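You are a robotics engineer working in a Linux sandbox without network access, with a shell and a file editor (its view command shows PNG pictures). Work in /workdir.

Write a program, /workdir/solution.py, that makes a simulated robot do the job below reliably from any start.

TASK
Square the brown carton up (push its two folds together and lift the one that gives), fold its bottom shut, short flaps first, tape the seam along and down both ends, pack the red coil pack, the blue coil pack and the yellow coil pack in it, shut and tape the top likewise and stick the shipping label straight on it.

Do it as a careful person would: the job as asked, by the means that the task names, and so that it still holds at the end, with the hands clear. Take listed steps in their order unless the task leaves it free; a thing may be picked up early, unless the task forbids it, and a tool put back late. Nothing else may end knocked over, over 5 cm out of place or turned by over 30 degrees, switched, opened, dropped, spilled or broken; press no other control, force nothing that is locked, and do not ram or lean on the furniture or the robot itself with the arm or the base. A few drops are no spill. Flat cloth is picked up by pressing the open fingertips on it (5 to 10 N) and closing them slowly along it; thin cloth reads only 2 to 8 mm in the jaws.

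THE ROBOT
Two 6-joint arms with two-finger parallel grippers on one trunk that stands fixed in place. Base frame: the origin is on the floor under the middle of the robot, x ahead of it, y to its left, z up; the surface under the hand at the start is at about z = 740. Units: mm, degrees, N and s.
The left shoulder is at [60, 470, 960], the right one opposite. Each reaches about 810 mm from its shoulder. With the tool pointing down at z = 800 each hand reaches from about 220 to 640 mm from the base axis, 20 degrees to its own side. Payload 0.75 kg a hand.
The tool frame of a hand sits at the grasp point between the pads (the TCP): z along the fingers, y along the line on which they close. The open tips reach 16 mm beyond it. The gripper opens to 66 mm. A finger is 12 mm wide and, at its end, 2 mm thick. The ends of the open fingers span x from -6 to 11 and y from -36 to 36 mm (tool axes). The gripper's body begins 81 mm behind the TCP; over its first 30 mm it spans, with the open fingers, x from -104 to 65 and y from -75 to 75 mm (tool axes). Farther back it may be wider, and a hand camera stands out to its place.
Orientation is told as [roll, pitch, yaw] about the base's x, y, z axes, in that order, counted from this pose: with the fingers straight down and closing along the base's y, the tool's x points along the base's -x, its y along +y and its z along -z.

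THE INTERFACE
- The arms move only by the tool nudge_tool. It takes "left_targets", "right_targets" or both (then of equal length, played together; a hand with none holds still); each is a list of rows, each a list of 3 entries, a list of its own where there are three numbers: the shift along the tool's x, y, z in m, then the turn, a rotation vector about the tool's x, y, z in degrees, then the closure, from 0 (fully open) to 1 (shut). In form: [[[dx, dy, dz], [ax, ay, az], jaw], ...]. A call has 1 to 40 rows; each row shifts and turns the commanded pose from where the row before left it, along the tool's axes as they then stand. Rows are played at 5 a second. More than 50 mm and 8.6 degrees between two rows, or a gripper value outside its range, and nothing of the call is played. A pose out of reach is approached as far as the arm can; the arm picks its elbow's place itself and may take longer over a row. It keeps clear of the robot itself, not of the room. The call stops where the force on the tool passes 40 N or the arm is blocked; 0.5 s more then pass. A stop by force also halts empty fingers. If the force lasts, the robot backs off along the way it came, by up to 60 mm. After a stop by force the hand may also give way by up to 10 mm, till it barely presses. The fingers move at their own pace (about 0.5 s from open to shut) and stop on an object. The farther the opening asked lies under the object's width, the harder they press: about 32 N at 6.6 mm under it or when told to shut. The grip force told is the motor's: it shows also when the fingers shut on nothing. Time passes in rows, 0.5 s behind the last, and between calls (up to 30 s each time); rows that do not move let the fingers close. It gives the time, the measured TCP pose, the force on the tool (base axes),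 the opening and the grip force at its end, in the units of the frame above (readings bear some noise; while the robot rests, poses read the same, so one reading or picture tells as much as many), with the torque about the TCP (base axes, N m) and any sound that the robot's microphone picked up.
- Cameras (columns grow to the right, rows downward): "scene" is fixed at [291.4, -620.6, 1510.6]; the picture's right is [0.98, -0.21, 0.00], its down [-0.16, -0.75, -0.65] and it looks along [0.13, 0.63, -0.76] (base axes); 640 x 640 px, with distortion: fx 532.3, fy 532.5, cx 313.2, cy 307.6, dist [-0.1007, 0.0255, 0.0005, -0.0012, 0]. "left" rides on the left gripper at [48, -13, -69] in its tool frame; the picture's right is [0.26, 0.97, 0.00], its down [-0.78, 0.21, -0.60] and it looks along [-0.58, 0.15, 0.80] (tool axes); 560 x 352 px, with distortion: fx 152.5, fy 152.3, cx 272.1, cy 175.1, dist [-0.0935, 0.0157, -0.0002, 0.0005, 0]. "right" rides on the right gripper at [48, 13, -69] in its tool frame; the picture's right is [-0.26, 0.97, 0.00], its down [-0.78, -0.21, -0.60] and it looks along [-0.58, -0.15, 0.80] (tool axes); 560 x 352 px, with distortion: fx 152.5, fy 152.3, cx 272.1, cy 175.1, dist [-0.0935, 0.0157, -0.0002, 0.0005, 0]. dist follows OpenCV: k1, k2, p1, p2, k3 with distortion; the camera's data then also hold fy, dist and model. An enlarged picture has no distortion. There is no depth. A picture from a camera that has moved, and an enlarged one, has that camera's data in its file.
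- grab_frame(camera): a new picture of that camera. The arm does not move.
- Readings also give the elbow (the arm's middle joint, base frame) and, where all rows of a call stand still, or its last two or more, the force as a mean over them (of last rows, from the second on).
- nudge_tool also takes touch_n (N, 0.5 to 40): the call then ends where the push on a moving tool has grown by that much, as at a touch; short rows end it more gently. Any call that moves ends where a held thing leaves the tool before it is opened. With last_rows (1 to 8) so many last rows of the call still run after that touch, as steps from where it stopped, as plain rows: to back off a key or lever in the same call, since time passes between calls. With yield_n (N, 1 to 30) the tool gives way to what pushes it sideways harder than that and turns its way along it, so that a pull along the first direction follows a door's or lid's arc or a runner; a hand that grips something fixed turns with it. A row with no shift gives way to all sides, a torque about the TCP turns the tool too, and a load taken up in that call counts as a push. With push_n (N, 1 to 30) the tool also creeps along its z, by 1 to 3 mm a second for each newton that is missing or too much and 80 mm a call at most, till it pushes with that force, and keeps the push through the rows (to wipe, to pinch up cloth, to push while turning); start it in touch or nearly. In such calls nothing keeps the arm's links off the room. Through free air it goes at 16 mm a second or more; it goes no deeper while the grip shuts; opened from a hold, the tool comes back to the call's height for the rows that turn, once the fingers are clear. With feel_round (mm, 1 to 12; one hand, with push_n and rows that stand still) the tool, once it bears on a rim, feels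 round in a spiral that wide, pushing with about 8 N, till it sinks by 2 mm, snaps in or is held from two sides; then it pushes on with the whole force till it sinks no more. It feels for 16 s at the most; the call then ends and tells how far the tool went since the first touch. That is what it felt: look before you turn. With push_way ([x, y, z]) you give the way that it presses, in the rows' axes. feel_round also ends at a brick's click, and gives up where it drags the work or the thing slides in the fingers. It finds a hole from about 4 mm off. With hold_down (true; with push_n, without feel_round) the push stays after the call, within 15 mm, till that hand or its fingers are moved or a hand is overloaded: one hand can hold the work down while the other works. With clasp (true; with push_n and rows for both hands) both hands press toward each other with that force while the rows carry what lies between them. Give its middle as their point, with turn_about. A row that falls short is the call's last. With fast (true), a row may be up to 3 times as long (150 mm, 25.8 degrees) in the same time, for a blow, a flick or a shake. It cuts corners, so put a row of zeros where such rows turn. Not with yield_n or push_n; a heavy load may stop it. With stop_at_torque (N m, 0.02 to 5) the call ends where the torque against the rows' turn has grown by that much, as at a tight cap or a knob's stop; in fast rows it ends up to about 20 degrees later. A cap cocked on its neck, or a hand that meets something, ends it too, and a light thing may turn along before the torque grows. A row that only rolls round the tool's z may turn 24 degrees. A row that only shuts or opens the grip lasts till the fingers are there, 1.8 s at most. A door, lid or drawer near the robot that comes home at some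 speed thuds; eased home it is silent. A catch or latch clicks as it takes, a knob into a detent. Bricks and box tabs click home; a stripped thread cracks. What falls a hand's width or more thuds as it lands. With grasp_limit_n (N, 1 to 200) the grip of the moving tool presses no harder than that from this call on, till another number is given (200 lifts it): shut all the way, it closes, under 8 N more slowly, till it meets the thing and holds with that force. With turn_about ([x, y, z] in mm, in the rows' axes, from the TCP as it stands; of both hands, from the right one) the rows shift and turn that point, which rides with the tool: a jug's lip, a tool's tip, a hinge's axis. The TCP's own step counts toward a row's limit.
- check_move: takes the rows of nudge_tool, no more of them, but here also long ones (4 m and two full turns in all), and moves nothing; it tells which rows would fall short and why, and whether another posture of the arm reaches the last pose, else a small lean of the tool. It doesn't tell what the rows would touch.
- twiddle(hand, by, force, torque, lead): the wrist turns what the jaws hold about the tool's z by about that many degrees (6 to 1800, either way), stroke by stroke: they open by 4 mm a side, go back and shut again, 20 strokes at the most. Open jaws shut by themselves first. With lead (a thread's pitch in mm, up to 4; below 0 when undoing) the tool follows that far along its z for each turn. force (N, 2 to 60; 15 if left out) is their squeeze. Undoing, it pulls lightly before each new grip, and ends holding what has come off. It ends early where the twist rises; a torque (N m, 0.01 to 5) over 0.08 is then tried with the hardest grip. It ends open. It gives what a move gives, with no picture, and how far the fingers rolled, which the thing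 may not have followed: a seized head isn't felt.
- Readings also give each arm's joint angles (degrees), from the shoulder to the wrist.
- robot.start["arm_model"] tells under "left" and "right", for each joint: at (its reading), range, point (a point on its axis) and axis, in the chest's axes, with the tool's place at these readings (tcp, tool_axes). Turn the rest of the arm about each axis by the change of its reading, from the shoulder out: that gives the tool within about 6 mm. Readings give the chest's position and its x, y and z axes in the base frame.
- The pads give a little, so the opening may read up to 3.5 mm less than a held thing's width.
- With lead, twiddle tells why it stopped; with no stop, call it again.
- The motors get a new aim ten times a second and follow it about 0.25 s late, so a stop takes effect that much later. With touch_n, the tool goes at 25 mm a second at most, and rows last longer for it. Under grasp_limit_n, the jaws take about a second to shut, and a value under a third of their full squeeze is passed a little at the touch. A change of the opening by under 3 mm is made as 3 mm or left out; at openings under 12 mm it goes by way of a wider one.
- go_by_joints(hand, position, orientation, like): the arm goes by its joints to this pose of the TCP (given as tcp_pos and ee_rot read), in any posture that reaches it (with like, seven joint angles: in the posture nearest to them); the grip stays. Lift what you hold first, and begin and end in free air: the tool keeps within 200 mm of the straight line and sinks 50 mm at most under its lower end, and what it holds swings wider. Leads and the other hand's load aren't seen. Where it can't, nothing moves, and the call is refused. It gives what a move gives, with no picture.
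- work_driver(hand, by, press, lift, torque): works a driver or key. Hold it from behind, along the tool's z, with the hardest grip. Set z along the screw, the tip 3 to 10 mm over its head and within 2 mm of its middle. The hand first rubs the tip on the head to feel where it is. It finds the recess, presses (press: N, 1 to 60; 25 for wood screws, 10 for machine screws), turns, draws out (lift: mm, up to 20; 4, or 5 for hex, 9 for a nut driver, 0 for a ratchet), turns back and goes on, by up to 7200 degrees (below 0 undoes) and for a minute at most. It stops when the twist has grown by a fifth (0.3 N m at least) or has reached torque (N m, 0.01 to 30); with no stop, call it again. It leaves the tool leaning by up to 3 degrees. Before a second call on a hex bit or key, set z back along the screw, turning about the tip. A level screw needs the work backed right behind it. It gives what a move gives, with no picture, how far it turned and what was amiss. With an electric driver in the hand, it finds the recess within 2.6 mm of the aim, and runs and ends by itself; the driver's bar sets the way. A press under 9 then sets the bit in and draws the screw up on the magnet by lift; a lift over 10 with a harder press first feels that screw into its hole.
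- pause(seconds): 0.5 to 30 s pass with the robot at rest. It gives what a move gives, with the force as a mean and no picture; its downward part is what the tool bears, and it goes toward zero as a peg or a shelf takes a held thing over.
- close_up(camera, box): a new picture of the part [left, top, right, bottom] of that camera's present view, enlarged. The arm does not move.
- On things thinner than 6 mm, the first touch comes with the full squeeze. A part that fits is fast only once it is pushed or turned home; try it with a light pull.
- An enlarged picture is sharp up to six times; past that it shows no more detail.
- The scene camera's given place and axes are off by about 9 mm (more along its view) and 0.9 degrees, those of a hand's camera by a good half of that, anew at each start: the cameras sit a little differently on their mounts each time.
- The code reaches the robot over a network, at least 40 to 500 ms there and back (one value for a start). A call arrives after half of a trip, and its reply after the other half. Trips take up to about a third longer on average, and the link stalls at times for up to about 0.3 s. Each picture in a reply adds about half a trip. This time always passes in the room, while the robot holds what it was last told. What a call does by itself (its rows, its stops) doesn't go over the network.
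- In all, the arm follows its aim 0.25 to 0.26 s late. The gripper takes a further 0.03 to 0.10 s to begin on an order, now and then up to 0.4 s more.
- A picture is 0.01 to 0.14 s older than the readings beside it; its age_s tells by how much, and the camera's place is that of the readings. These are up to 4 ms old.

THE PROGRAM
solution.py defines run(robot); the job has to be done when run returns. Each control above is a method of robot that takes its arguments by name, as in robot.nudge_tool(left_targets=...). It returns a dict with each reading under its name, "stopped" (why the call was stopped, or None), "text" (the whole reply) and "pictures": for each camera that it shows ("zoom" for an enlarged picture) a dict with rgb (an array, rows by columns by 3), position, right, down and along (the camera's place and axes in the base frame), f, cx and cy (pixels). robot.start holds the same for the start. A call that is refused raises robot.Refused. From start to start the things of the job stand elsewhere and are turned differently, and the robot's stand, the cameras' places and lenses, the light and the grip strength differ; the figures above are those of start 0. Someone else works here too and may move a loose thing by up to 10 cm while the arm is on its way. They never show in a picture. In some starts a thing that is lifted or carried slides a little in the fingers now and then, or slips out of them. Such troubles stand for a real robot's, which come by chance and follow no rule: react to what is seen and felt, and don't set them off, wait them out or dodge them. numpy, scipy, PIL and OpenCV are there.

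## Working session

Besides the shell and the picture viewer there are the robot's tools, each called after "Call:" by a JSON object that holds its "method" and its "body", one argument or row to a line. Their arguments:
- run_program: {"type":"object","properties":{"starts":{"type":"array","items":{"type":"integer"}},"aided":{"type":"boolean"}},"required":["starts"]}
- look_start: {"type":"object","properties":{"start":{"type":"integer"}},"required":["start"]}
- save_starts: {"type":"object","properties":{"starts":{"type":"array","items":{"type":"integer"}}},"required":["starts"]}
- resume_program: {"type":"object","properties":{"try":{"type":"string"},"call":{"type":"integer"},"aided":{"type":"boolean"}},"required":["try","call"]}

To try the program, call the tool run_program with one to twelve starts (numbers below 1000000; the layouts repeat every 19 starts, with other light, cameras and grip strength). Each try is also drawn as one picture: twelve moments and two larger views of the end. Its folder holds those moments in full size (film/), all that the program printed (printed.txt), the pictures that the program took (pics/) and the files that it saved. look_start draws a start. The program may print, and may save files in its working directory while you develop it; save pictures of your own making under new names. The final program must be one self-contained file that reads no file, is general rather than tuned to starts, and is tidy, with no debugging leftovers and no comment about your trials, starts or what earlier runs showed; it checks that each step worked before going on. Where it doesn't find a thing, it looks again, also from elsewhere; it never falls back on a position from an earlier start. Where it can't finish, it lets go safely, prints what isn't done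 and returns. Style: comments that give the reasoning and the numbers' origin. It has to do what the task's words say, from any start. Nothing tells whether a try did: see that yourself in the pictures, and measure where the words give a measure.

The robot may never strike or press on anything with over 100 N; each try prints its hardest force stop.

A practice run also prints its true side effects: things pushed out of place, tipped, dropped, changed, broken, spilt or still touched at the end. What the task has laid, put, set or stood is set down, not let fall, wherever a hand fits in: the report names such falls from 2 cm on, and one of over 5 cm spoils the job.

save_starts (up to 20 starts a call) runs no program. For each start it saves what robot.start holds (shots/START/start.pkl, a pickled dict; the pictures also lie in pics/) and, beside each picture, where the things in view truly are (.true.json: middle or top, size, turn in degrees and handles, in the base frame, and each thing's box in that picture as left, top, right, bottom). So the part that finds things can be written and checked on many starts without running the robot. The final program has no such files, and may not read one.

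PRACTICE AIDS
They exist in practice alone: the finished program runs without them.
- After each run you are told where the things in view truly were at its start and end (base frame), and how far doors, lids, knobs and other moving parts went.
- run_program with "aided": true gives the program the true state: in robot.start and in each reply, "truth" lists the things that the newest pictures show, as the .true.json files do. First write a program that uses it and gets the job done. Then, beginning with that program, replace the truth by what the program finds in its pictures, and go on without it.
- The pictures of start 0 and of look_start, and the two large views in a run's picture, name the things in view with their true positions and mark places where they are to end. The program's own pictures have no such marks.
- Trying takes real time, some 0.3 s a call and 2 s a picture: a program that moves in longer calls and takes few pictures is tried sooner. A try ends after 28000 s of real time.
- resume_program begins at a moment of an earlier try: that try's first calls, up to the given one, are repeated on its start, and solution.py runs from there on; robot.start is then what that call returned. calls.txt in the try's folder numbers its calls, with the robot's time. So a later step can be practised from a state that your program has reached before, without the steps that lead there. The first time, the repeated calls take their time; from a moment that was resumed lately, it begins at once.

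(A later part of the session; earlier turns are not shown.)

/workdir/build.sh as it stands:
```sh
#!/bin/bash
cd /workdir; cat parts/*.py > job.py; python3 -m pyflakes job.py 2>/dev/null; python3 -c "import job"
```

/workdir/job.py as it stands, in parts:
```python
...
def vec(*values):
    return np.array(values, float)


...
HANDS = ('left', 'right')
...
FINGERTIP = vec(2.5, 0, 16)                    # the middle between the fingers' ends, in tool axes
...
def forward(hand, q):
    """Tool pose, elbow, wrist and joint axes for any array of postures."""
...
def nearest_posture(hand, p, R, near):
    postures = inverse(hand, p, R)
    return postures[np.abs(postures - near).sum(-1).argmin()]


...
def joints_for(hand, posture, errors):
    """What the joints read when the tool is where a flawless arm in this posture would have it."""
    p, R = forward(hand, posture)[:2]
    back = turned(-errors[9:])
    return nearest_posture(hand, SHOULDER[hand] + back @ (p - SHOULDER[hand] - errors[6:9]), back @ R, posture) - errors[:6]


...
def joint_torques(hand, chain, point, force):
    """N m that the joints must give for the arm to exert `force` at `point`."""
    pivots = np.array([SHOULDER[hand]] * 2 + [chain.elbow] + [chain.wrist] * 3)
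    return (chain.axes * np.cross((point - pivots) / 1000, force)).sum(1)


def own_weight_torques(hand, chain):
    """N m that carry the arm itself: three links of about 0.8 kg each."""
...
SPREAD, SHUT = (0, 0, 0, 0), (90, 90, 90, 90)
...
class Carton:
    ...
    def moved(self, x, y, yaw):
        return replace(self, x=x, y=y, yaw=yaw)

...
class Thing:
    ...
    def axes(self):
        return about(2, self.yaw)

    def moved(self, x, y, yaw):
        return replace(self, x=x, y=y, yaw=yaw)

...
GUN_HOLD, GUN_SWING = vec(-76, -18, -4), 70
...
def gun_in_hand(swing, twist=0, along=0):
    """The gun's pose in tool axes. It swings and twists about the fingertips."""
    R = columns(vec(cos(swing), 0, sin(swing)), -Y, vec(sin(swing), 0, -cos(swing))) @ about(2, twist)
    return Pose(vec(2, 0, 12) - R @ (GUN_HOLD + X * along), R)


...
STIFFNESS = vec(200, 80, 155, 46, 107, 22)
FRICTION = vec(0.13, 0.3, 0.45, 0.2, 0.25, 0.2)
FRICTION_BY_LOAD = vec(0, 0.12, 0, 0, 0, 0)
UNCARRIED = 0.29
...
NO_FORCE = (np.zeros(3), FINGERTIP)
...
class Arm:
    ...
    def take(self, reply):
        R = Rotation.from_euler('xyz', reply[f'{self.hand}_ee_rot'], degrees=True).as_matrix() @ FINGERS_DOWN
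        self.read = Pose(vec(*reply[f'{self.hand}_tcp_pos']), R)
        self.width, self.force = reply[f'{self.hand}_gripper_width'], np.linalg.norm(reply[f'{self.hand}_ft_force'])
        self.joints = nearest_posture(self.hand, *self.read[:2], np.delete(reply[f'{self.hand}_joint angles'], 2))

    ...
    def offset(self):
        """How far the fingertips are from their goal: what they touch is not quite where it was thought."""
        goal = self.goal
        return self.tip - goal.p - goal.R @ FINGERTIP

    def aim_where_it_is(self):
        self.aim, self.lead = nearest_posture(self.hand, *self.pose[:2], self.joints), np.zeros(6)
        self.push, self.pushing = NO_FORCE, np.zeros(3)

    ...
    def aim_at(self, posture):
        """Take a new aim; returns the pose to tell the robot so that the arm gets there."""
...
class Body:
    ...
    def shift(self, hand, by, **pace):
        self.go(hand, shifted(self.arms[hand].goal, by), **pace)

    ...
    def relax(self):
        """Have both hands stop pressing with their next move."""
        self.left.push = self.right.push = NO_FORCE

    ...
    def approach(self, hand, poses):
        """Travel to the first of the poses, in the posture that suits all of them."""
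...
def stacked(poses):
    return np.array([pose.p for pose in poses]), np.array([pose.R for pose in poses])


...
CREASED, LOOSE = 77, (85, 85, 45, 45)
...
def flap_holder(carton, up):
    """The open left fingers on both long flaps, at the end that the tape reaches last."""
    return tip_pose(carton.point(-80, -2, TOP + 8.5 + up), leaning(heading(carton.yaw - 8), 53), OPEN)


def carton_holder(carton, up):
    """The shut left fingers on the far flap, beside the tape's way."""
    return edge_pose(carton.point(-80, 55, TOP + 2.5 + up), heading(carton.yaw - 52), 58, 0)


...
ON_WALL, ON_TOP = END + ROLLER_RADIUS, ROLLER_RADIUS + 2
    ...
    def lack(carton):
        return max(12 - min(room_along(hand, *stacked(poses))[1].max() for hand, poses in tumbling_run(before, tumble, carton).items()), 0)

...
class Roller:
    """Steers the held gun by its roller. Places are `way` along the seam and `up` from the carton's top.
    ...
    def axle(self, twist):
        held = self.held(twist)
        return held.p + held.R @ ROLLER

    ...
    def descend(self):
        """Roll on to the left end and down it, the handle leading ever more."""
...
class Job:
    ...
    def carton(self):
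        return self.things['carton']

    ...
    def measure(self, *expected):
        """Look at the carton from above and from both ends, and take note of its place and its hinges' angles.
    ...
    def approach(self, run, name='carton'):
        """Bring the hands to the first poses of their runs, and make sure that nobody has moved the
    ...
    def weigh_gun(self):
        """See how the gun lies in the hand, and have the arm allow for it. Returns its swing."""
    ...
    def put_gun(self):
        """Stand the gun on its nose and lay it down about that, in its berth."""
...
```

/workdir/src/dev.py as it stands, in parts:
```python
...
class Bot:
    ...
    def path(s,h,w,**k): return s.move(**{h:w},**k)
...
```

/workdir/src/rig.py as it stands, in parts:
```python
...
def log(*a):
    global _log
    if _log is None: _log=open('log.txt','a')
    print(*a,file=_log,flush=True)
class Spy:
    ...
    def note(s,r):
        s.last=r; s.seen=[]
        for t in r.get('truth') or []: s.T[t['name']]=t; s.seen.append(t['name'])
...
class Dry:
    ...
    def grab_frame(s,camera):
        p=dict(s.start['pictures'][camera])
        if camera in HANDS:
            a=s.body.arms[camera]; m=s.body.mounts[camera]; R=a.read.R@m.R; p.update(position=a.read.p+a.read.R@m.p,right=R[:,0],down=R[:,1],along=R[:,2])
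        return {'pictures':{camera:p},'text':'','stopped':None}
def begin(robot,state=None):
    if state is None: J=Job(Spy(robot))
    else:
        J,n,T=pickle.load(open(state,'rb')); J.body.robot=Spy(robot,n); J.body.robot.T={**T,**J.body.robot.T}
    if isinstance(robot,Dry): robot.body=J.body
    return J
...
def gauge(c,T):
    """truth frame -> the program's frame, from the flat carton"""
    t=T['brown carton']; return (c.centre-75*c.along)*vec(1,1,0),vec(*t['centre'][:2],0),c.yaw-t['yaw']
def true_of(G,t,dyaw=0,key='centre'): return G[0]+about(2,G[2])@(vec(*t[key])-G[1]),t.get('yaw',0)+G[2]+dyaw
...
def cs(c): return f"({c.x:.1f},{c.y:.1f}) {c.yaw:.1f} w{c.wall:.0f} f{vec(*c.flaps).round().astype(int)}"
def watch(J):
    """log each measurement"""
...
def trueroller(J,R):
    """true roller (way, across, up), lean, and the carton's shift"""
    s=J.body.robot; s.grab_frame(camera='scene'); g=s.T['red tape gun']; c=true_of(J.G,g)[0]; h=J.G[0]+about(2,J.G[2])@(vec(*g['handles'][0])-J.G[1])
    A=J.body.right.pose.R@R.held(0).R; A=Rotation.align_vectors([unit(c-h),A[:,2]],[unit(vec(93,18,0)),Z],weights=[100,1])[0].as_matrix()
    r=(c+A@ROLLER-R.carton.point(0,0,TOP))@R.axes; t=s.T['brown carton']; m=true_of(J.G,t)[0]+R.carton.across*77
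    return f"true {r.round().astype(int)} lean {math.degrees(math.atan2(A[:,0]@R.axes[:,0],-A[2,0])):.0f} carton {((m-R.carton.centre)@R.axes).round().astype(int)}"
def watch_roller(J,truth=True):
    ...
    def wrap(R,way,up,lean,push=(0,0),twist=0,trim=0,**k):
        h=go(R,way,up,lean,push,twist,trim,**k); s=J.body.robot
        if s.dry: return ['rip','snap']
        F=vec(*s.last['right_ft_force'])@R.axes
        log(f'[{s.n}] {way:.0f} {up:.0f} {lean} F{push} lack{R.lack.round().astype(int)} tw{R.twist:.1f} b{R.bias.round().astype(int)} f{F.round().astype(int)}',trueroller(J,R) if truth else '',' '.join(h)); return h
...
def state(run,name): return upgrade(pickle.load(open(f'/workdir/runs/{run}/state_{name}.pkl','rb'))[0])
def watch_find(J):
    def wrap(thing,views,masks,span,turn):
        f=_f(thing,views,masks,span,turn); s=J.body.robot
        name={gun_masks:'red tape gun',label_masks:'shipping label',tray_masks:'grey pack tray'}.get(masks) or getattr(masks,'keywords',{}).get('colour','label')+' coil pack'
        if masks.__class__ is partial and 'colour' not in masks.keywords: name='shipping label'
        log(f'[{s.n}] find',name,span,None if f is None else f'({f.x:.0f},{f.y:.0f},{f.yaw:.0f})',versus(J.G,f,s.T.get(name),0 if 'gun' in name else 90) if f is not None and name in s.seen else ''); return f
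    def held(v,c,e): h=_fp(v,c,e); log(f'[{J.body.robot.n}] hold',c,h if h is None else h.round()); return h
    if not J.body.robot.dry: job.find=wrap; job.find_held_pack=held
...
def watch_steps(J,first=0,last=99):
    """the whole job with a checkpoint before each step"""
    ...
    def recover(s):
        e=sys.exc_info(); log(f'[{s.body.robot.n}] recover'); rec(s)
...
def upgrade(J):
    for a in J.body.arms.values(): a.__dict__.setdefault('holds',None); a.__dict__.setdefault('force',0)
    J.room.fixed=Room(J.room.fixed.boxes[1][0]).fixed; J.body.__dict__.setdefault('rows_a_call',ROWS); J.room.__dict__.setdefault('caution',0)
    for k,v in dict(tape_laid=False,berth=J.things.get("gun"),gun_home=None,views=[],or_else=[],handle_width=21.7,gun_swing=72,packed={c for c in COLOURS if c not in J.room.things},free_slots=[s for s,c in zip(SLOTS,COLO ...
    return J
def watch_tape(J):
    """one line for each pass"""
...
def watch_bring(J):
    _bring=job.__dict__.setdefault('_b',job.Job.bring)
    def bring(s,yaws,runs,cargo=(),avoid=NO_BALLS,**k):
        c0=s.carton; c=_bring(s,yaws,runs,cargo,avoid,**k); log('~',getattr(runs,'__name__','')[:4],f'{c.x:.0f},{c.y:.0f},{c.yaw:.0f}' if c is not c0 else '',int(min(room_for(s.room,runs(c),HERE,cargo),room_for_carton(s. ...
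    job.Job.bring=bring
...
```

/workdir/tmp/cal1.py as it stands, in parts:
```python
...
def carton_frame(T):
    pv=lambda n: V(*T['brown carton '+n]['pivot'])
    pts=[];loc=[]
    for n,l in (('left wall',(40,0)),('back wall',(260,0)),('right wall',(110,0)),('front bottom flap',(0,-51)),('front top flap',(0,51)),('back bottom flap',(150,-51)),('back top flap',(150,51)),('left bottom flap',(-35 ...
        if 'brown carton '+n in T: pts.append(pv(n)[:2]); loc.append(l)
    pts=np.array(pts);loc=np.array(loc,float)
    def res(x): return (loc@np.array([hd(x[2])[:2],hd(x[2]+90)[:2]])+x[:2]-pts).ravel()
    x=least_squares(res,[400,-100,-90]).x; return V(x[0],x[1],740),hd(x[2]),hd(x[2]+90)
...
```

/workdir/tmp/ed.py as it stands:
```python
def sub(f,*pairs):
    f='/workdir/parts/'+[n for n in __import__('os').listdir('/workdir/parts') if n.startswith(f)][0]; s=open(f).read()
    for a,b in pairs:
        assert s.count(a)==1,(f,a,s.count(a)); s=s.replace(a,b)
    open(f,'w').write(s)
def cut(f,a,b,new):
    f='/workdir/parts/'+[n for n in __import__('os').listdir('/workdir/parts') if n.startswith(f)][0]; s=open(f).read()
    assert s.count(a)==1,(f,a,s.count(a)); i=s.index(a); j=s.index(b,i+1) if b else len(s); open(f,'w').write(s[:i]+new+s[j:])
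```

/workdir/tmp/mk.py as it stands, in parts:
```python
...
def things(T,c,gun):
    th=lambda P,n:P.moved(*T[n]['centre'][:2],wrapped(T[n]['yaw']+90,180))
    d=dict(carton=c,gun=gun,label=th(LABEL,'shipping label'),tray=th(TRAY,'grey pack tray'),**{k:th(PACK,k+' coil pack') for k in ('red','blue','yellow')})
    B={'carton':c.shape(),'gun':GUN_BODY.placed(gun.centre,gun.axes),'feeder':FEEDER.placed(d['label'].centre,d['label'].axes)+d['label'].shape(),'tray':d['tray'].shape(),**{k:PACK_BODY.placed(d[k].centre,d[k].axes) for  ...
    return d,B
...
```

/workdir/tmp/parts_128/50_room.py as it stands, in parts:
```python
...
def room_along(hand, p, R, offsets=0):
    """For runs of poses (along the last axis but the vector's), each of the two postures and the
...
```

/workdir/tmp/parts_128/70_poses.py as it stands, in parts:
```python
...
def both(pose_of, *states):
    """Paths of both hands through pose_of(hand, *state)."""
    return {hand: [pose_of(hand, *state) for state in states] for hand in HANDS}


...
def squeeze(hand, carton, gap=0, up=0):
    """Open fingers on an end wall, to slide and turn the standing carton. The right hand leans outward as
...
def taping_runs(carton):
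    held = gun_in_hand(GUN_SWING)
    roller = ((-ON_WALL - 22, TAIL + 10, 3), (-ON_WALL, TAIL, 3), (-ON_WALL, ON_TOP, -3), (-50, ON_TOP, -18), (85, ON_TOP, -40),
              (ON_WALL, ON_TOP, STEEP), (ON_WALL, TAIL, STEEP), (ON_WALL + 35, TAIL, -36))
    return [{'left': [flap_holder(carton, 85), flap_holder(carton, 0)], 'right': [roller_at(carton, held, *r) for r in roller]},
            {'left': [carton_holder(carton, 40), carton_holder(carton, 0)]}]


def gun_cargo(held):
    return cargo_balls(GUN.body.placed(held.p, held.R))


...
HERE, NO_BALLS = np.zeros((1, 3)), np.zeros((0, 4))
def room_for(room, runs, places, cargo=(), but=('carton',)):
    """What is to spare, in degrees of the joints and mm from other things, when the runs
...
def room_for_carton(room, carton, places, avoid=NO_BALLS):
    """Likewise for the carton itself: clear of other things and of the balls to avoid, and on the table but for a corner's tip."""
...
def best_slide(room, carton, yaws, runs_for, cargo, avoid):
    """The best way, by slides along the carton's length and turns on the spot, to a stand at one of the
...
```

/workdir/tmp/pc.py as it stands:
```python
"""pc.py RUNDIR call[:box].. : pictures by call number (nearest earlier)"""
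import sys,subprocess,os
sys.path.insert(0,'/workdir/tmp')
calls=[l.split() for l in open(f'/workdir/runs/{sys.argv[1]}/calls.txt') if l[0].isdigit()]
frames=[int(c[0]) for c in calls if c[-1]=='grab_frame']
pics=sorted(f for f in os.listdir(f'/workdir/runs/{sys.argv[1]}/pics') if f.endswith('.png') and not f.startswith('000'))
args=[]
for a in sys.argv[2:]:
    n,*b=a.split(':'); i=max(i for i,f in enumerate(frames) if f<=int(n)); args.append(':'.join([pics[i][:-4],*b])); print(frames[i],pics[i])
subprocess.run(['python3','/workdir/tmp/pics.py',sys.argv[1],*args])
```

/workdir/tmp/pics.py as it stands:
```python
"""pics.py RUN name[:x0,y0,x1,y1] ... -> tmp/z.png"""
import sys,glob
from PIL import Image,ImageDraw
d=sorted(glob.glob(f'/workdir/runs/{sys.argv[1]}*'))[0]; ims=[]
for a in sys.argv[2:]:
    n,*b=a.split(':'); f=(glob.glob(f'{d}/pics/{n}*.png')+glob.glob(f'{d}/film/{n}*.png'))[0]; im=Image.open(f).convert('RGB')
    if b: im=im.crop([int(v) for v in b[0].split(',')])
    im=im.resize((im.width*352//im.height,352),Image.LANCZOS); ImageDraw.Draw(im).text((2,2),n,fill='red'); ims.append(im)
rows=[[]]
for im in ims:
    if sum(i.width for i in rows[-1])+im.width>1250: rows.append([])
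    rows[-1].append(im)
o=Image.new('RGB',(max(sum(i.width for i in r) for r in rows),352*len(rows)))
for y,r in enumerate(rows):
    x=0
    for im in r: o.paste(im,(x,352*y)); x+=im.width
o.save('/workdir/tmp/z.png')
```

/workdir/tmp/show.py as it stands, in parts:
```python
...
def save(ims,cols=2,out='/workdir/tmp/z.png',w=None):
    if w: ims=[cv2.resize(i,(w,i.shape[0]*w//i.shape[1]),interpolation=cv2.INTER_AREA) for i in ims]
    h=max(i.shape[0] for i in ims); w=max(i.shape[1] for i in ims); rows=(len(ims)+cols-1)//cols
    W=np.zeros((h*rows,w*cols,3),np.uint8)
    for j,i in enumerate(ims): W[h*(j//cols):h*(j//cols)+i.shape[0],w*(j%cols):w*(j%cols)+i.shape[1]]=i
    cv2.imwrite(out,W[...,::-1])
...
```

```bash
cd /workdir && cat > tmp/q7.py <<'EOF'
import sys; sys.path.insert(0,'/workdir/src')
from rig import *
np.set_printoptions(precision=1,suppress=True,linewidth=200)
def show(J,c,tag):
    a=J.body.left; out=[]
    for poses,F in ((taping_runs(c)[0]['left'],8),(taping_runs(c)[1]['left'],7)):
        P,room=room_along('left',*stacked(poses),a.errors[:6])
        for k in np.argsort(-room)[:2]:
            if room[k]<-20: continue
            q=P[k,-1]; a.aim=P[k,-2]; a.lead=np.zeros(6); a.pushing=-Z*F; a.push=(-Z*F,FINGERTIP)
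            a.aim=q-vec(0,1,0,0,0,0); 
            ch=forward('left',q); own=own_weight_torques('left',ch); extra=joint_torques('left',ch,ch.p+ch.R@FINGERTIP,-Z*F)
            lag=vec(0,1,0,0,0,0)*(FRICTION+FRICTION_BY_LOAD*np.abs(own+extra))+np.degrees((UNCARRIED*own+extra)/STIFFNESS)
            j=joints_for('left',q,a.errors)
            out.append(f'room {room[k]:.0f} q {j.round()} lag {lag.round(1)}')
    print(tag,cs(c)); print('   '+'\n   '.join(out))
J=state('129_start8026','s7'); show(J,J.carton,'8026')
EOF
python3 tmp/q7.py; grep -n "def room_along" -A22 parts/50_room.py parts/70_poses.py; grep -n "def room_for(" -A32 parts/70_poses.py; grep -n "def edge_pose" -A8 parts/70_poses.py; grep -n "TIP_EDGE *=" parts/*.py
```

```text
8026 (386.1,-214.1) -39.5 w90 f[90 90 90 90]
   room 14 q [ 72.  41.  65. -40.  33.  56.] lag [0.  2.8 0.9 0.6 0.4 0. ]
   room 14 q [  72.   41.   65.  140.  -29. -124.] lag [ 0.   2.8  0.9  0.6 -0.4  0. ]
   room 29 q [ 52.  39.  75.  70.  37. -85.] lag [ 0.   2.3  0.7 -0.8  0.   0. ]
   room 29 q [  52.   39.   75. -110.  -33.   95.] lag [ 0.   2.3  0.7 -0.8 -0.   0. ]
parts/50_room.py:117:def room_along(hand, p, R, offsets=0):
parts/50_room.py-118-    """For runs of poses (along the last axis but the vector's), each of the two postures and the
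parts/50_room.py-119-    degrees it has to spare: from the joints' limits, and from a straight wrist, which cannot be steered.
parts/50_room.py-120-    The limits hold for the readings, which are off by `offsets`."""
parts/50_room.py-121-    postures = inverse(hand, p, R)
parts/50_room.py-122-    room = np.minimum(room_in_joints(postures - offsets), np.abs(postures[..., 4]) - 5).min(-1)
parts/50_room.py-123-    jumps = np.abs(np.diff(postures, axis=-2)).max((-1, -2), initial=0)
parts/50_room.py-124-    return postures, np.where(jumps < 130, room, -90)
parts/50_room.py-125-
parts/50_room.py-126-
273:def room_for(room, runs, places, cargo=(), but=('carton',)):
274-    """What is to spare, in degrees of the joints and mm from other things, when the runs
275-    ({hand: poses}) are shifted by each of the places."""
276-    spare = np.full(len(places), float(ENOUGH))
277-    for run in runs:
278-        for hand, poses in run.items():
279-            p, R = stacked(poses)
280-            spare = np.minimum(spare, room_along(hand, places[:, None] + p, R)[1].max(0))
281-    hopeful = spare > -15
282-    for run in runs:
283-        balls = swept_by(run, cargo)
284-        apart = room.above_table(places[hopeful, None] + balls[:, :3], but) - balls[:, 3]
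285-        spare[hopeful] = np.minimum(spare[hopeful], apart.min(1) + 5 - room.caution)
286-    return spare
287-
288-
289-def room_for_carton(room, carton, places, avoid=NO_BALLS):
290-    """Likewise for the carton itself: clear of other things and of the balls to avoid, and on the table but for a corner's tip."""
291-    shape = carton.shape()
292-    corners = [carton.point(s * END, n * (TOP if carton.lying else WIDTH / 2 + BOARD), 0) for s in (-1, 1) for n in (-1, 1)]
293-    inside = -on_grid(room.from_table, places[:, None] + corners).max(1)
294-    apart = np.minimum(room.above_table(places[:, None] + shape.samples(45), ('carton',)).min(1) - 15,
295-                       (shape.distance(avoid[:, :3] - places[:, None]) - avoid[:, 3]).min(1, initial=ENOUGH))
296-    return np.minimum(apart - room.caution, 14 + np.where(inside > 0, 0.6, 0.3) * inside)
297-
298-
299-def stands(room, carton, yaws, runs_for, cargo=()):
300-    """Places for the carton on a 10 mm grid, as (what is to spare for runs_for(carton), carton).
301-    A standing carton is later turned on the spot, and then has to clear the robot's platform."""
302-    places = vec(*itertools.product(range(270, 500, 10), range(-360, 30, 10), [0]))
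303-    found = []
304-    for yaw in yaws:
305-        origin = carton.moved(0, 0, yaw)
6:def edge_pose(point, way, lean, opening=OPEN, down=-Z):
7-    """A leaning hand with the leading edge of its fingertips at `point`."""
8-    R = leaning(way, lean, down)
9-    return Pose(point - R @ TIP_EDGE, R, opening)
10-
11-
12-def both(pose_of, *states):
13-    """Paths of both hands through pose_of(hand, *state)."""
14-    return {hand: [pose_of(hand, *state) for state in states] for hand in HANDS}
parts/70_poses.py:3:TIP_EDGE = vec(-6, 0, 16)
```

```bash
cd /workdir && python3 tmp/pc.py 128_start8028 644 651 660 662 >/dev/null; cp tmp/z.png tmp/z1.png; python3 tmp/pc.py 128_start8022 648 655 779 781 >/dev/null; python3 -c "
from PIL import Image
a=Image.open('tmp/z1.png');b=Image.open('tmp/z.png');o=Image.new('RGB',(a.width,a.height+b.height));o.paste(a,(0,0));o.paste(b,(0,a.height));o.save('tmp/z.png')"
```

```text
(no output)
```

View /workdir/tmp/z.png

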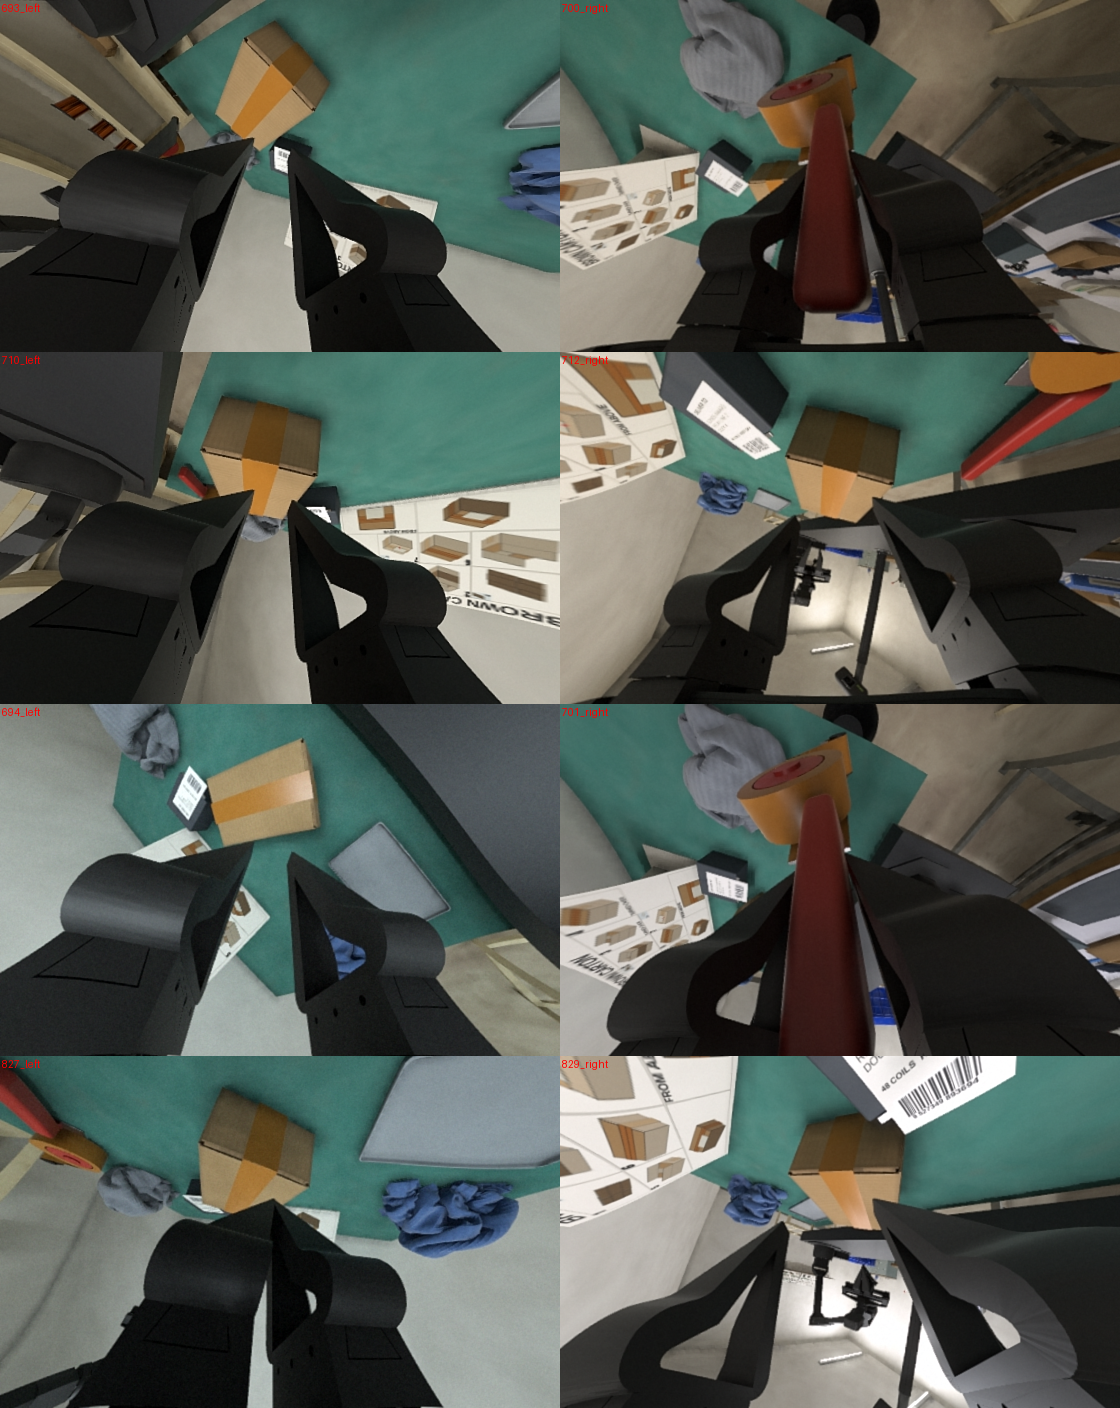

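```bash
cd /workdir && sed -n 100,135p parts/70_poses.py; sed -n 299,385p parts/70_poses.py
```

```text
    if carton.other_flaps == SHUT:
        return clasp(hand, TOP_UP, carton.centre + Z * up, carton.yaw, 1, gap)
    outward = SIDE[hand] * heading(carton.yaw + carton.wall - 90)
    return edge_pose(carton.point(SIDE[hand] * LENGTH / 2, 0, 20 + up) + outward * (BOARD + gap), -outward, 83, OPEN)


def short_flap(hand, carton, angle, gap=0):
    """Two fingertips, so that the walls do not shear, on a short flap bent by `angle`. At a lean of 44
    degrees the rails pass beyond the long flaps' ends, and the two hands' brackets clear each other."""
    out = SIDE[hand] * carton.along
    way, face = Z * cos(angle) - out * sin(angle), out * cos(angle) + Z * sin(angle)
    tip = (carton.point(SIDE[hand] * (END - BOARD / 2), 0, SHORT_HINGE) + way * np.interp(angle, [0, 50, 90, 120], [62, 60, 45, 36])
           + face * (BOARD / 2 + gap + 8.5 * abs(cos(angle + 44))))
    return tip_pose(tip, leaning(-out, 44), 46)


def wedge(carton, up, opening=OPEN):
    """The right hand upright over the gap between the short flaps; opened, it holds both of them down."""
    return Pose(carton.point(0, -5, LONG_HINGE + 16 + up), tool_frame(-Z, -carton.across), opening)


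def long_flap(hand, carton, angle, back=0, opening=0):
    """A hand pinching the corner of a long flap on its own side: the left the far flap, the right the near one."""
    side = SIDE[hand]
    way = Z * cos(angle) + side * carton.across * sin(angle)
    R = leaning(-side * carton.along, 55, -way)
    return Pose(carton.point(side * 100, -side * (WIDTH + BOARD) / 2, LONG_HINGE) + way * 63 - R[:, 2] * back, R, opening)


# At CREASED degrees the finger under a long flap all but touches the end wall. Held there, the flaps
# spring back to about 45, and leave the short ones at about 85.
CREASED, LOOSE = 77, (85, 85, 45, 45)


def folding_runs(carton):
    return [both(short_flap, (carton, 0, 45), (carton, 60), (carton, 120)), {'right': [wedge(carton, 90), wedge(carton, -18)]},
def stands(room, carton, yaws, runs_for, cargo=()):
    """Places for the carton on a 10 mm grid, as (what is to spare for runs_for(carton), carton).
    A standing carton is later turned on the spot, and then has to clear the robot's platform."""
    places = vec(*itertools.product(range(270, 500, 10), range(-360, 30, 10), [0]))
    found = []
    for yaw in yaws:
        origin = carton.moved(0, 0, yaw)
        spare = room_for_carton(room, origin, places)
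        if not carton.lying:
            spare = np.minimum(spare, PLATFORM.distance(places + Z * TABLE) - math.hypot(END, WIDTH / 2 + BOARD))
        usable = spare > -10
        spare = np.minimum(spare[usable], room_for(room, runs_for(origin), places[usable], cargo))
        found += [(s, carton.moved(x, y, yaw)) for s, (x, y, _) in zip(spare, places[usable])]
    return found


def landings(room, before, tumble, after, runs_for):
    """Stands for the carton after a tumble. The arms cannot change posture on the way, so one has to suit both its ends."""
    def lack(carton):
        return max(12 - min(room_along(hand, *stacked(poses))[1].max() for hand, poses in tumbling_run(before, tumble, carton).items()), 0)

    found = stands(room, after, (-90, -80), lambda carton: [clasp_runs(carton, tumble, 1), *runs_for(carton)])
    return [(spare - 0.7 * lack(carton), carton) for spare, carton in found if spare > -10]


def best_stand(candidates, near, weight=0.03):
    """The roomiest stand; each mm of way from `near` counts as `weight` against it, each degree as twice that."""
    def merit(candidate):
        spare, carton = candidate
        return spare - weight * (math.hypot(carton.x - near.x, carton.y - near.y) + 2 * abs(carton.yaw - near.yaw))

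    if not candidates:
        raise Trouble('the table has no room for the carton')
    return max(candidates, key=merit)[1]


def best_push(room, carton, runs_for):
    """The first of the pushes on its rim that best win the flat carton room for runs_for(carton).
    Returns what will be to spare after them all, the first one's run, and the carton after that.

    Friction is spread over a radius of about 110 mm, so a push that passes the middle at `lever`
    turns the carton by lever / (110^2 + lever^2) radians a mm. A degree counts as 2.5 mm.
    """
    rim = [(carton.point(side * (LENGTH + WIDTH + BOARD) / 2, at, 0), -side * carton.along) for side in (-1, 1) for at in (-95, 0, 95)]
    rim += [(carton.point(at, side * (LONG_HINGE + FLAP), 0), -side * carton.across) for side in (-1, 1) for at in (-150, -80, 0, 80, 150)]
    pushes, effects = [], []
    for point, way in rim:
        spare, hand = max((room_for(room, [pushing_run(hand, point, way, 40)], HERE)[0], hand) for hand in HANDS)
        if spare > 3:
            lever = np.cross(point - carton.centre, way)[2]
            pushes.append((hand, point, way))
            effects.append(vec(*way[:2] * 110 ** 2, math.degrees(lever)) / (110 ** 2 + lever ** 2))
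    now, worth = vec(carton.x, carton.y, carton.yaw), vec(1, 1, 2.5)
    places = vec(*itertools.product(range(-120, 121, 10), range(-120, 121, 10), [0]))
    plans = []
    for yaw in (carton.yaw, *FACING) if pushes else ():
        origin = replace(carton, yaw=yaw)
        spares = np.minimum(room_for(room, runs_for(origin), places), room_for_carton(room, origin, places) + 8)
        for place, spare in zip(places + Z * (yaw - carton.yaw), spares):
            # Some places cannot be reached, as the platform or the feeder bars a side. A tenth of the pushes' length counts as a miss, too.
            lengths, miss = nnls(np.vstack([(effects * worth).T, np.full(len(pushes), 0.1)]), np.r_[place * worth, 0])
            plans.append((spare - 0.6 * miss, spare, lengths))
    _, spare, lengths = max(plans, key=lambda plan: plan[0], default=(0, 0, np.zeros(0)))
    for most, i in itertools.product((70, 30), np.argsort(-lengths)[:3]):
        length = min(lengths[i], most)
        run, after = pushing_run(*pushes[i], length), carton.moved(*now + effects[i] * length)
        if length > 6 and room_for(room, [run], HERE)[0] > -5 and room_for_carton(room, after, HERE)[0] > 3:
            return spare, run, after
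    return spare, None, carton


def best_slide(room, carton, yaws, runs_for, cargo, avoid):
    """The best way, by slides along the carton's length and turns on the spot, to a stand at one of the
    yaws where runs_for(carton) has room. Returns what is to spare there, and the stops on the way.

    It is a shortest path through a lattice of places and yaws. A mm counts as 0.03 against the room won,
    a degree as twice that, and both as far more where there is less than 5 to spare.
    """
    places = vec(carton.x % 10, carton.y % 10, 0) + vec(*itertools.product(range(280, 510, 10), range(-330, 60, 10), [0]))
    origins = [carton.moved(0, 0, yaw) for yaw in range(-115, -14, 5)]
    gaps, count = places - places[:, None], len(places)
    tolls, slides, spare = [], [], np.full((len(origins), count), -1e3)
    for i, origin in enumerate(origins):
        passing = np.minimum(room_for_carton(room, origin, places), room_for(room, [both(squeeze, (origin,))], places))
        tolls.append(0.03 + 0.005 * np.maximum(5 - passing, 0) ** 2)
        lengths = np.abs(gaps @ origin.along)
        slides.append(sparse.csr_matrix((np.abs(gaps @ origin.across) < 2) * (lengths < 125) * (0.8 + lengths * (tolls[i] + tolls[i][:, None]) / 2)))
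```

```bash
cd /workdir && sed -n 385,400p parts/70_poses.py; sed -n 60,99p parts/70_poses.py; grep -n "def pushing_run" -A12 parts/70_poses.py; grep -n "^PLATFORM" -A3 parts/*.py; cat > tmp/q8.py <<'EOF'
import sys; sys.path.insert(0,'/workdir/src')
from rig import *
np.set_printoptions(precision=1,suppress=True,linewidth=200)
J=state('129_start8026','s7'); cargo=[('right', gun_cargo(gun_in_hand(GUN_SWING)))]
for xy in ((309,-135,-43),(330,-160,-42),(350,-180,-41)):
  c=J.note('carton',J.carton.moved(*xy))
  for caution in (4,12):
    J.room.caution=caution
    print(xy,'here',room_for(J.room,taping_runs(c),HERE,cargo),room_for_carton(J.room,c,HERE),'squeeze',room_for(J.room,[both(squeeze,(c,))],HERE),[room_along(h,*stacked([squeeze(h,c)]))[1].max() for h in HANDS])
    t,st=best_slide(J.room,c,range(-55,-14,5),taping_runs,cargo,NO_BALLS); print('  ',t,[cs(x) for x in st])
EOF
python3 tmp/q8.py; grep -h "force.*tape\|force.*seal" runs/12[34]_start*/log.txt | awk '{print $3,$4,$5,$6,$7}' | head -30
```

```text
        slides.append(sparse.csr_matrix((np.abs(gaps @ origin.across) < 2) * (lengths < 125) * (0.8 + lengths * (tolls[i] + tolls[i][:, None]) / 2)))
        if origin.yaw in yaws:
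            spare[i] = np.min([room_for_carton(room, origin, places, avoid), room_for(room, [squeeze_runs(origin)], places) + 8,
                               room_for(room, runs_for(origin), places, cargo)], 0)
    start = np.argmin([abs(origin.yaw - carton.yaw) for origin in origins]) * count + np.linalg.norm(places - carton.centre, axis=1).argmin()
    turns = sparse.diags(10 * np.ravel(tolls)[count:], count)
    costs, before = dijkstra(sparse.block_diag(slides) + turns, directed=False, indices=start, return_predecessors=True)
    path = [np.argmax(spare.ravel() - costs)]
    while path[0] != start:
        path.insert(0, before[path[0]])
    stops = [list(leg)[-1][1] for _, leg in itertools.groupby(itertools.pairwise(path), lambda step: abs(step[1] - step[0]) == count)]
    return spare.flat[path[-1]], [carton.moved(*places[node % count, :2], origins[node // count].yaw) for node in stops or path]


def gun_berth(room, gun, carton):
    """Where to slide the gun so that its handle is out of the hands' way: swung toward the robot
Tumble = namedtuple('Tumble', 'hold camera turn')
BOTTOM_UP, BACK_DOWN, TOP_UP = Tumble((-5, 42), (0, -1), -90), Tumble((40, 10), (-1, 0), 90), Tumble((36, 38), (-1, 0), 90)


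def clasp(hand, tumble, centre, yaw, part=0, gap=0):
    R = about(2, yaw) @ about(0, tumble.turn * part)
    camera = R @ vec(0, *tumble.camera)
    point = centre + R @ vec(SIDE[hand] * (END + gap), *tumble.hold) - camera * 8.5
    return edge_pose(point, -SIDE[hand] * R[:, 0], 83, 56, camera)


def clasp_runs(carton, tumble, part):
    """Coming to the carton before the turn (part 0), or leaving it after (part 1)."""
    return both(clasp, *((tumble, carton.centre + Z * up, carton.yaw, part, gap) for up, gap in ((65, 22), (0, 14), (0, 0))),
                (tumble, at_height(carton.centre, 915), carton.yaw, 0.5))


def tumbling_run(before, tumble, after):
    coming, leaving = clasp_runs(before, tumble, 0), clasp_runs(after, tumble, 1)
    return {hand: coming[hand] + leaving[hand][::-1] for hand in HANDS}


def squeeze(hand, carton, gap=0, up=0):
    """Open fingers on an end wall, to slide and turn the standing carton. The right hand leans outward as
    far as the flaps' height demands; the left one has farther to reach, and leans more for that."""
    point = carton.point(SIDE[hand] * (END + gap), 0, 15 + up)
    if hand == 'left':
        lean = np.interp(np.linalg.norm((point - SHOULDER[hand])[:2]), [650, 720], [38, 55])
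    else:
        lean = np.interp(min(carton.flaps), [0, 30, 90], [35, 20, 12])
    return edge_pose(point, -SIDE[hand] * carton.along, lean)


def squeeze_runs(carton):
    return both(squeeze, (carton, 22, 70), (carton, 14), (carton,))


def sleeve_clasp(hand, carton, gap=0, up=0):
    """The fingers' ends side by side on an end wall of the standing carton, so that they set that wall's direction.
    With its bottom shut it stands lower, and is held as it was set down."""
20:def pushing_run(hand, point, way, length):
21-    """Shut fingers that come down beside a point of the flat carton's rim and push it along `way`. They lean
22-    away from the shoulder as far as reach demands; past 15 degrees they would ride up on what is ahead of them."""
23-    out = at_height(point - SHOULDER[hand], 0)
24-    lean = min(np.interp(np.linalg.norm(out), [430, 700], [0, 40]), 15 if unit(out) @ way > 0.3 else 40)
25-    R = leaning(unit(out), lean)
26-    tip = at_height(point, TABLE + 8.5 * sin(lean)) - way * (2 + 8.5 * abs(R[:, 0] @ way))
27-    return {hand: [tip_pose(tip + way * far + Z * up, R, 0) for far, up in ((-12, 60), (-12, 0), (length + 4, 0), (length - 10, 0), (length - 10, 60))]}
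28-
29-
30-def fold_stop(carton, gap=0, up=0, lean=16):
31-    """The left fingertips on the table against the carton's left fold. The push has to run through the
32-    hinges, 4 mm above the table: at a lean of 16 degrees the 17 mm wide tips touch at that height."""
parts/30_shapes.py:141:PLATFORM = block(-110, 0, 423, (600, 1600, 844))
parts/30_shapes.py-142-
parts/30_shapes.py-143-# The fingertips take a pack's long sides 30 mm beyond its middle and 7 above it, and the hand leans back by
parts/30_shapes.py-144-# 28 degrees: in the carton, the bracket then passes the far flap and the camera the near one.
(309, -135, -43) here [-30.] [-21.5] squeeze [22.] [np.float64(29.530956742902625), np.float64(49.58476681590142)]
   -30.0 ['(309.0,-135.0) -45.0 w90 f[90 90 90 90]']
(309, -135, -43) here [-30.] [-29.5] squeeze [21.8] [np.float64(29.530956742902625), np.float64(49.58476681590142)]
   -30.0 ['(309.0,-135.0) -45.0 w90 f[90 90 90 90]']
(330, -160, -42) here [-30.] [-1.8] squeeze [22.] [np.float64(32.02002275329457), np.float64(48.05080577914845)]
   13.067213695759973 ['(350.0,-180.0) -40.0 w90 f[90 90 90 90]', '(350.0,-180.0) -45.0 w90 f[90 90 90 90]', '(380.0,-210.0) -45.0 w90 f[90 90 90 90]', '(380.0,-210.0) -40.0 w90 f[90 90 90 90]']
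(330, -160, -42) here [-30.] [-9.1] squeeze [22.] [np.float64(32.02002275329457), np.float64(48.05080577914845)]
   10.0 ['(350.0,-180.0) -40.0 w90 f[90 90 90 90]', '(350.0,-180.0) -45.0 w90 f[90 90 90 90]', '(370.0,-200.0) -45.0 w90 f[90 90 90 90]', '(370.0,-200.0) -40.0 w90 f[90 90 90 90]']
(350, -180, -41) here [-10.2] [4.1] squeeze [22.] [np.float64(34.671069671804446), np.float64(45.93363015207696)]
   13.067213695759973 ['(350.0,-180.0) -45.0 w90 f[90 90 90 90]', '(380.0,-210.0) -45.0 w90 f[90 90 90 90]', '(380.0,-210.0) -40.0 w90 f[90 90 90 90]']
(350, -180, -41) here [-10.2] [4.1] squeeze [22.] [np.float64(34.671069671804446), np.float64(45.93363015207696)]
   10.0 ['(350.0,-180.0) -45.0 w90 f[90 90 90 90]', '(370.0,-200.0) -45.0 w90 f[90 90 90 90]', '(370.0,-200.0) -40.0 w90 f[90 90 90 90]']
[31. 13.] ['attempt2429', 'seal2208'] 
[23. 32.] ['attempt2439', 'seal2210'] 
[23. 30.] ['attempt2439', 'seal2210'] 
[24. 31.] ['attempt2439', 'seal2210'] 
[23. 31.] ['attempt2439', 'seal2210'] 
[24. 31.] ['attempt2439', 'seal2210'] 
[24. 31.] ['attempt2439', 'seal2210'] 
[23. 32.] ['attempt2439', 'seal2210'] 
[23. 31.] ['attempt2439', 'seal2210'] 
```

```bash
cd /workdir && cat > tmp/e4.py <<'EOF'
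import sys; sys.path.insert(0,'/workdir/tmp')
from ed import *
sub('70',
('''    path = [np.argmax(spare.ravel() - costs)]
''','''    path = [np.argmax((spare - 0.5 * np.minimum(spare, 0) ** 2).ravel() - costs)]
'''),
('''    a degree as twice that, and both as far more where there is less than 5 to spare.
''','''    a degree as twice that, and both as far more where there is less than 5 to spare. Room that lacks at the
    stand counts by its square, too, so that a carton is fetched even out of a tight corner.
'''))
EOF
python3 tmp/e4.py && ./build.sh && python3 tmp/q8.py | head -4; sed -n 63,105p src/rig.py
cat > solution.py <<'EOF'
import sys; sys.path.insert(0,'/workdir/src')
from rig import *
def run(robot):
    J=begin(robot,'/workdir/runs/129_start8026/state_s7.pkl'); upgrade(J); watch(J); watch_find(J); watch_bring(J); s=J.body.robot; s.n=290; body=J.body
    for a in body.arms.values(): a.take(robot.start); a.aim_where_it_is()
    c=replace(J.carton,flaps=LOOSE); d=body.left.pose.p-flap_holder(c,0).p; log('left vs nominal',d.round())
    c=J.note('carton',c.moved(c.x+d[0],c.y+d[1],c.yaw))
    for cam in ('scene','right','left'): s.grab_frame(camera=cam)
    log({k:(v['centre'],v.get('yaw')) for k,v in s.T.items() if k in('brown carton','red tape gun') or 'bottom flap' in k}); log(s.T.get('red tape gun')); log(robot.start['text'][:1500])
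    del J.room.things['gun']; body.right.holds='gun'; body.right.opening=0.; swing=J.weigh_gun(); log('swing',swing)
    R=Roller(body,c,71,22.0); R.bias=vec(1,-3,-9); log('right vs nominal',((body.right.pose.p-R.pose(-50,ON_TOP,-18,2).p)@R.axes).round())
    for a,pose,push in ((body.left,flap_holder(c,0),(-Z*8,FINGERTIP)),(body.right,R.pose(-50,ON_TOP,-18,2),(R.axes@vec(2,0,-7),R.axle(0)))):
        a.aim=nearest_posture(a.hand,*pose[:2],a.joints); a.push=push; a.pushing=push[0]; a.command=a.aim_at(a.aim)
    go=job.Roller.go
    def wrap(R,way,up,lean,push=(0,0),*a,**k):
        h=go(R,way,up,lean,push,*a,**k)
        if R0[0] is R:
            s.grab_frame(camera='scene'); t=s.T['brown carton']
            log(f'[{s.n}] {way:.0f} {up:.0f} F{push} lack{R.lack.round()} w{body.right.width}',(vec(*s.last.get('right_ft_force',(0,0,0)))@R.axes).round(),t['centre'],h)
        return h
    R0=[R]; job.Roller.go=wrap; watch_tape(J)
    def rest():
        self,carton,roller=J,c,R
        body.left.push = NO_FORCE
        body.shift('left', Z * 15, step=5)
        body.shift('left', Z * 25 + carton.across * 40 - carton.along * 20)
        self.note('carton', replace(carton, flaps=SHUT))
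        body.approach('left', taping_runs(carton)[1]['left'])
        body.go('left', carton_holder(carton, 0), step=8)
        body.left.push = (-Z * 7, FINGERTIP)
        body.shift('left', 0, settle=3); s.grab_frame(camera='scene'); log('holder',body.left.offset.round(),s.T['brown carton']['centre'])
        roller.descend()
        self.tape_laid = True
        roller.cut()
        body.relax()
        body.shift('left', Z * 80 + Y * 40)
        body.go('right', roller.pose(ON_WALL + 37, -5, -35), roller.pose(ON_WALL + 30, 50, -15), roller.pose(0, 82, -20), step=20)
        self.put_gun(); self.measure()
    try: rest()
    except Trouble as e: log('rest',e); J.recover()
    watch_steps(J,6,6)
EOF
```

```text
(309, -135, -43) here [-30.] [-21.5] squeeze [22.] [np.float64(29.530956742902625), np.float64(49.58476681590142)]
   13.50655897521763 ['(389.0,-215.0) -45.0 w90 f[90 90 90 90]', '(389.0,-215.0) -40.0 w90 f[90 90 90 90]']
(309, -135, -43) here [-30.] [-29.5] squeeze [21.8] [np.float64(29.530956742902625), np.float64(49.58476681590142)]
   10.0 ['(379.0,-205.0) -45.0 w90 f[90 90 90 90]', '(379.0,-205.0) -40.0 w90 f[90 90 90 90]']
def gauge(c,T):
    """truth frame -> the program's frame, from the flat carton"""
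    t=T['brown carton']; return (c.centre-75*c.along)*vec(1,1,0),vec(*t['centre'][:2],0),c.yaw-t['yaw']
def true_of(G,t,dyaw=0,key='centre'): return G[0]+about(2,G[2])@(vec(*t[key])-G[1]),t.get('yaw',0)+G[2]+dyaw
def versus(G,thing,t,dyaw=0):
    if thing is None: return 'NONE'
    if t is None: return f'({thing.x:.0f},{thing.y:.0f},{thing.yaw:.0f})'
    p,a=true_of(G,t,dyaw); return str(vec(thing.x-p[0],thing.y-p[1],wrapped(thing.yaw-a,180)))
def truecarton(J):
    """truth in the program's frame: centre, yaw, wall, hinge angles"""
    s=J.body.robot
    if s.dry or not s.T: return ''
    T={n[13:]:s.T[n] for n in s.seen if n.startswith('brown carton')}; G=J.G
    ang=' '.join(''.join(w[0] for w in k.split()[:2]).replace('fb','Fb').replace('ft','Ft')+str(round(t['now'])) for k,t in sorted(T.items(),key=lambda a:a[0].split()[1:2]) if 'now' in t and k not in('back wall','right wall'))
    if 'left wall' in T and 'right wall' in T:
        l,r=(true_of(G,T[k])[0] for k in('left wall','right wall')); return f"true {(l+r)/2} {bearing(r-l):.1f} {ang}"
    return 'true ? '+ang
def cs(c): return f"({c.x:.1f},{c.y:.1f}) {c.yaw:.1f} w{c.wall:.0f} f{vec(*c.flaps).round().astype(int)}"
def watch(J):
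    """log each measurement"""
    def wrap(c,views,room,span=0):
        f,share=_fc(c,views,room,span); J.body.robot.views=views
        log(f'[{J.body.robot.n}] seen',cs(f),f'{share:.2f}','d',(f.centre-c.centre)[:2].round(),truecarton(J))
        pickle.dump(dict(views=pack_views(views),casts=J.body.casts,errors=J.body.errors,expected=c,found=f,room=room,T={n:J.body.robot.T[n] for n in J.body.robot.seen}),open(f'm{J.body.robot.n:03d}.pkl','wb'))
        return f,share
    job.find_carton=wrap
    if J.body.robot.dry:
        job.Body.feel_down=lambda b,p:{h:np.zeros(3) for h in p}
        job.find_held_pack=lambda v,c,e:e; job.find_carton=lambda c,v,r,span=0:(c,1); job.find=lambda t,*a:t
_fc=job.find_carton

def resume(robot,run,name):
    import re
    J=begin(robot,f'/workdir/runs/{run}/state_{name}.pkl')
    if not hasattr(J,'G'): J.G=gauge(J.carton,J.body.robot.T)
    for k in SOUGHT:
        t=J.things[k]; J.things[k]=SOUGHT[k].thing.moved(t.x,t.y,t.yaw)
    watch(J); watch_find(J); return upgrade(J)
def guarded(J,f):
    try: f()
    except Trouble as e:
        log('TROUBLE',e,[l.strip().split(', ',1)[1] for l in traceback.format_exc().split('\n') if 'job.py' in l])
        if J.body.robot.dry: raise
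```

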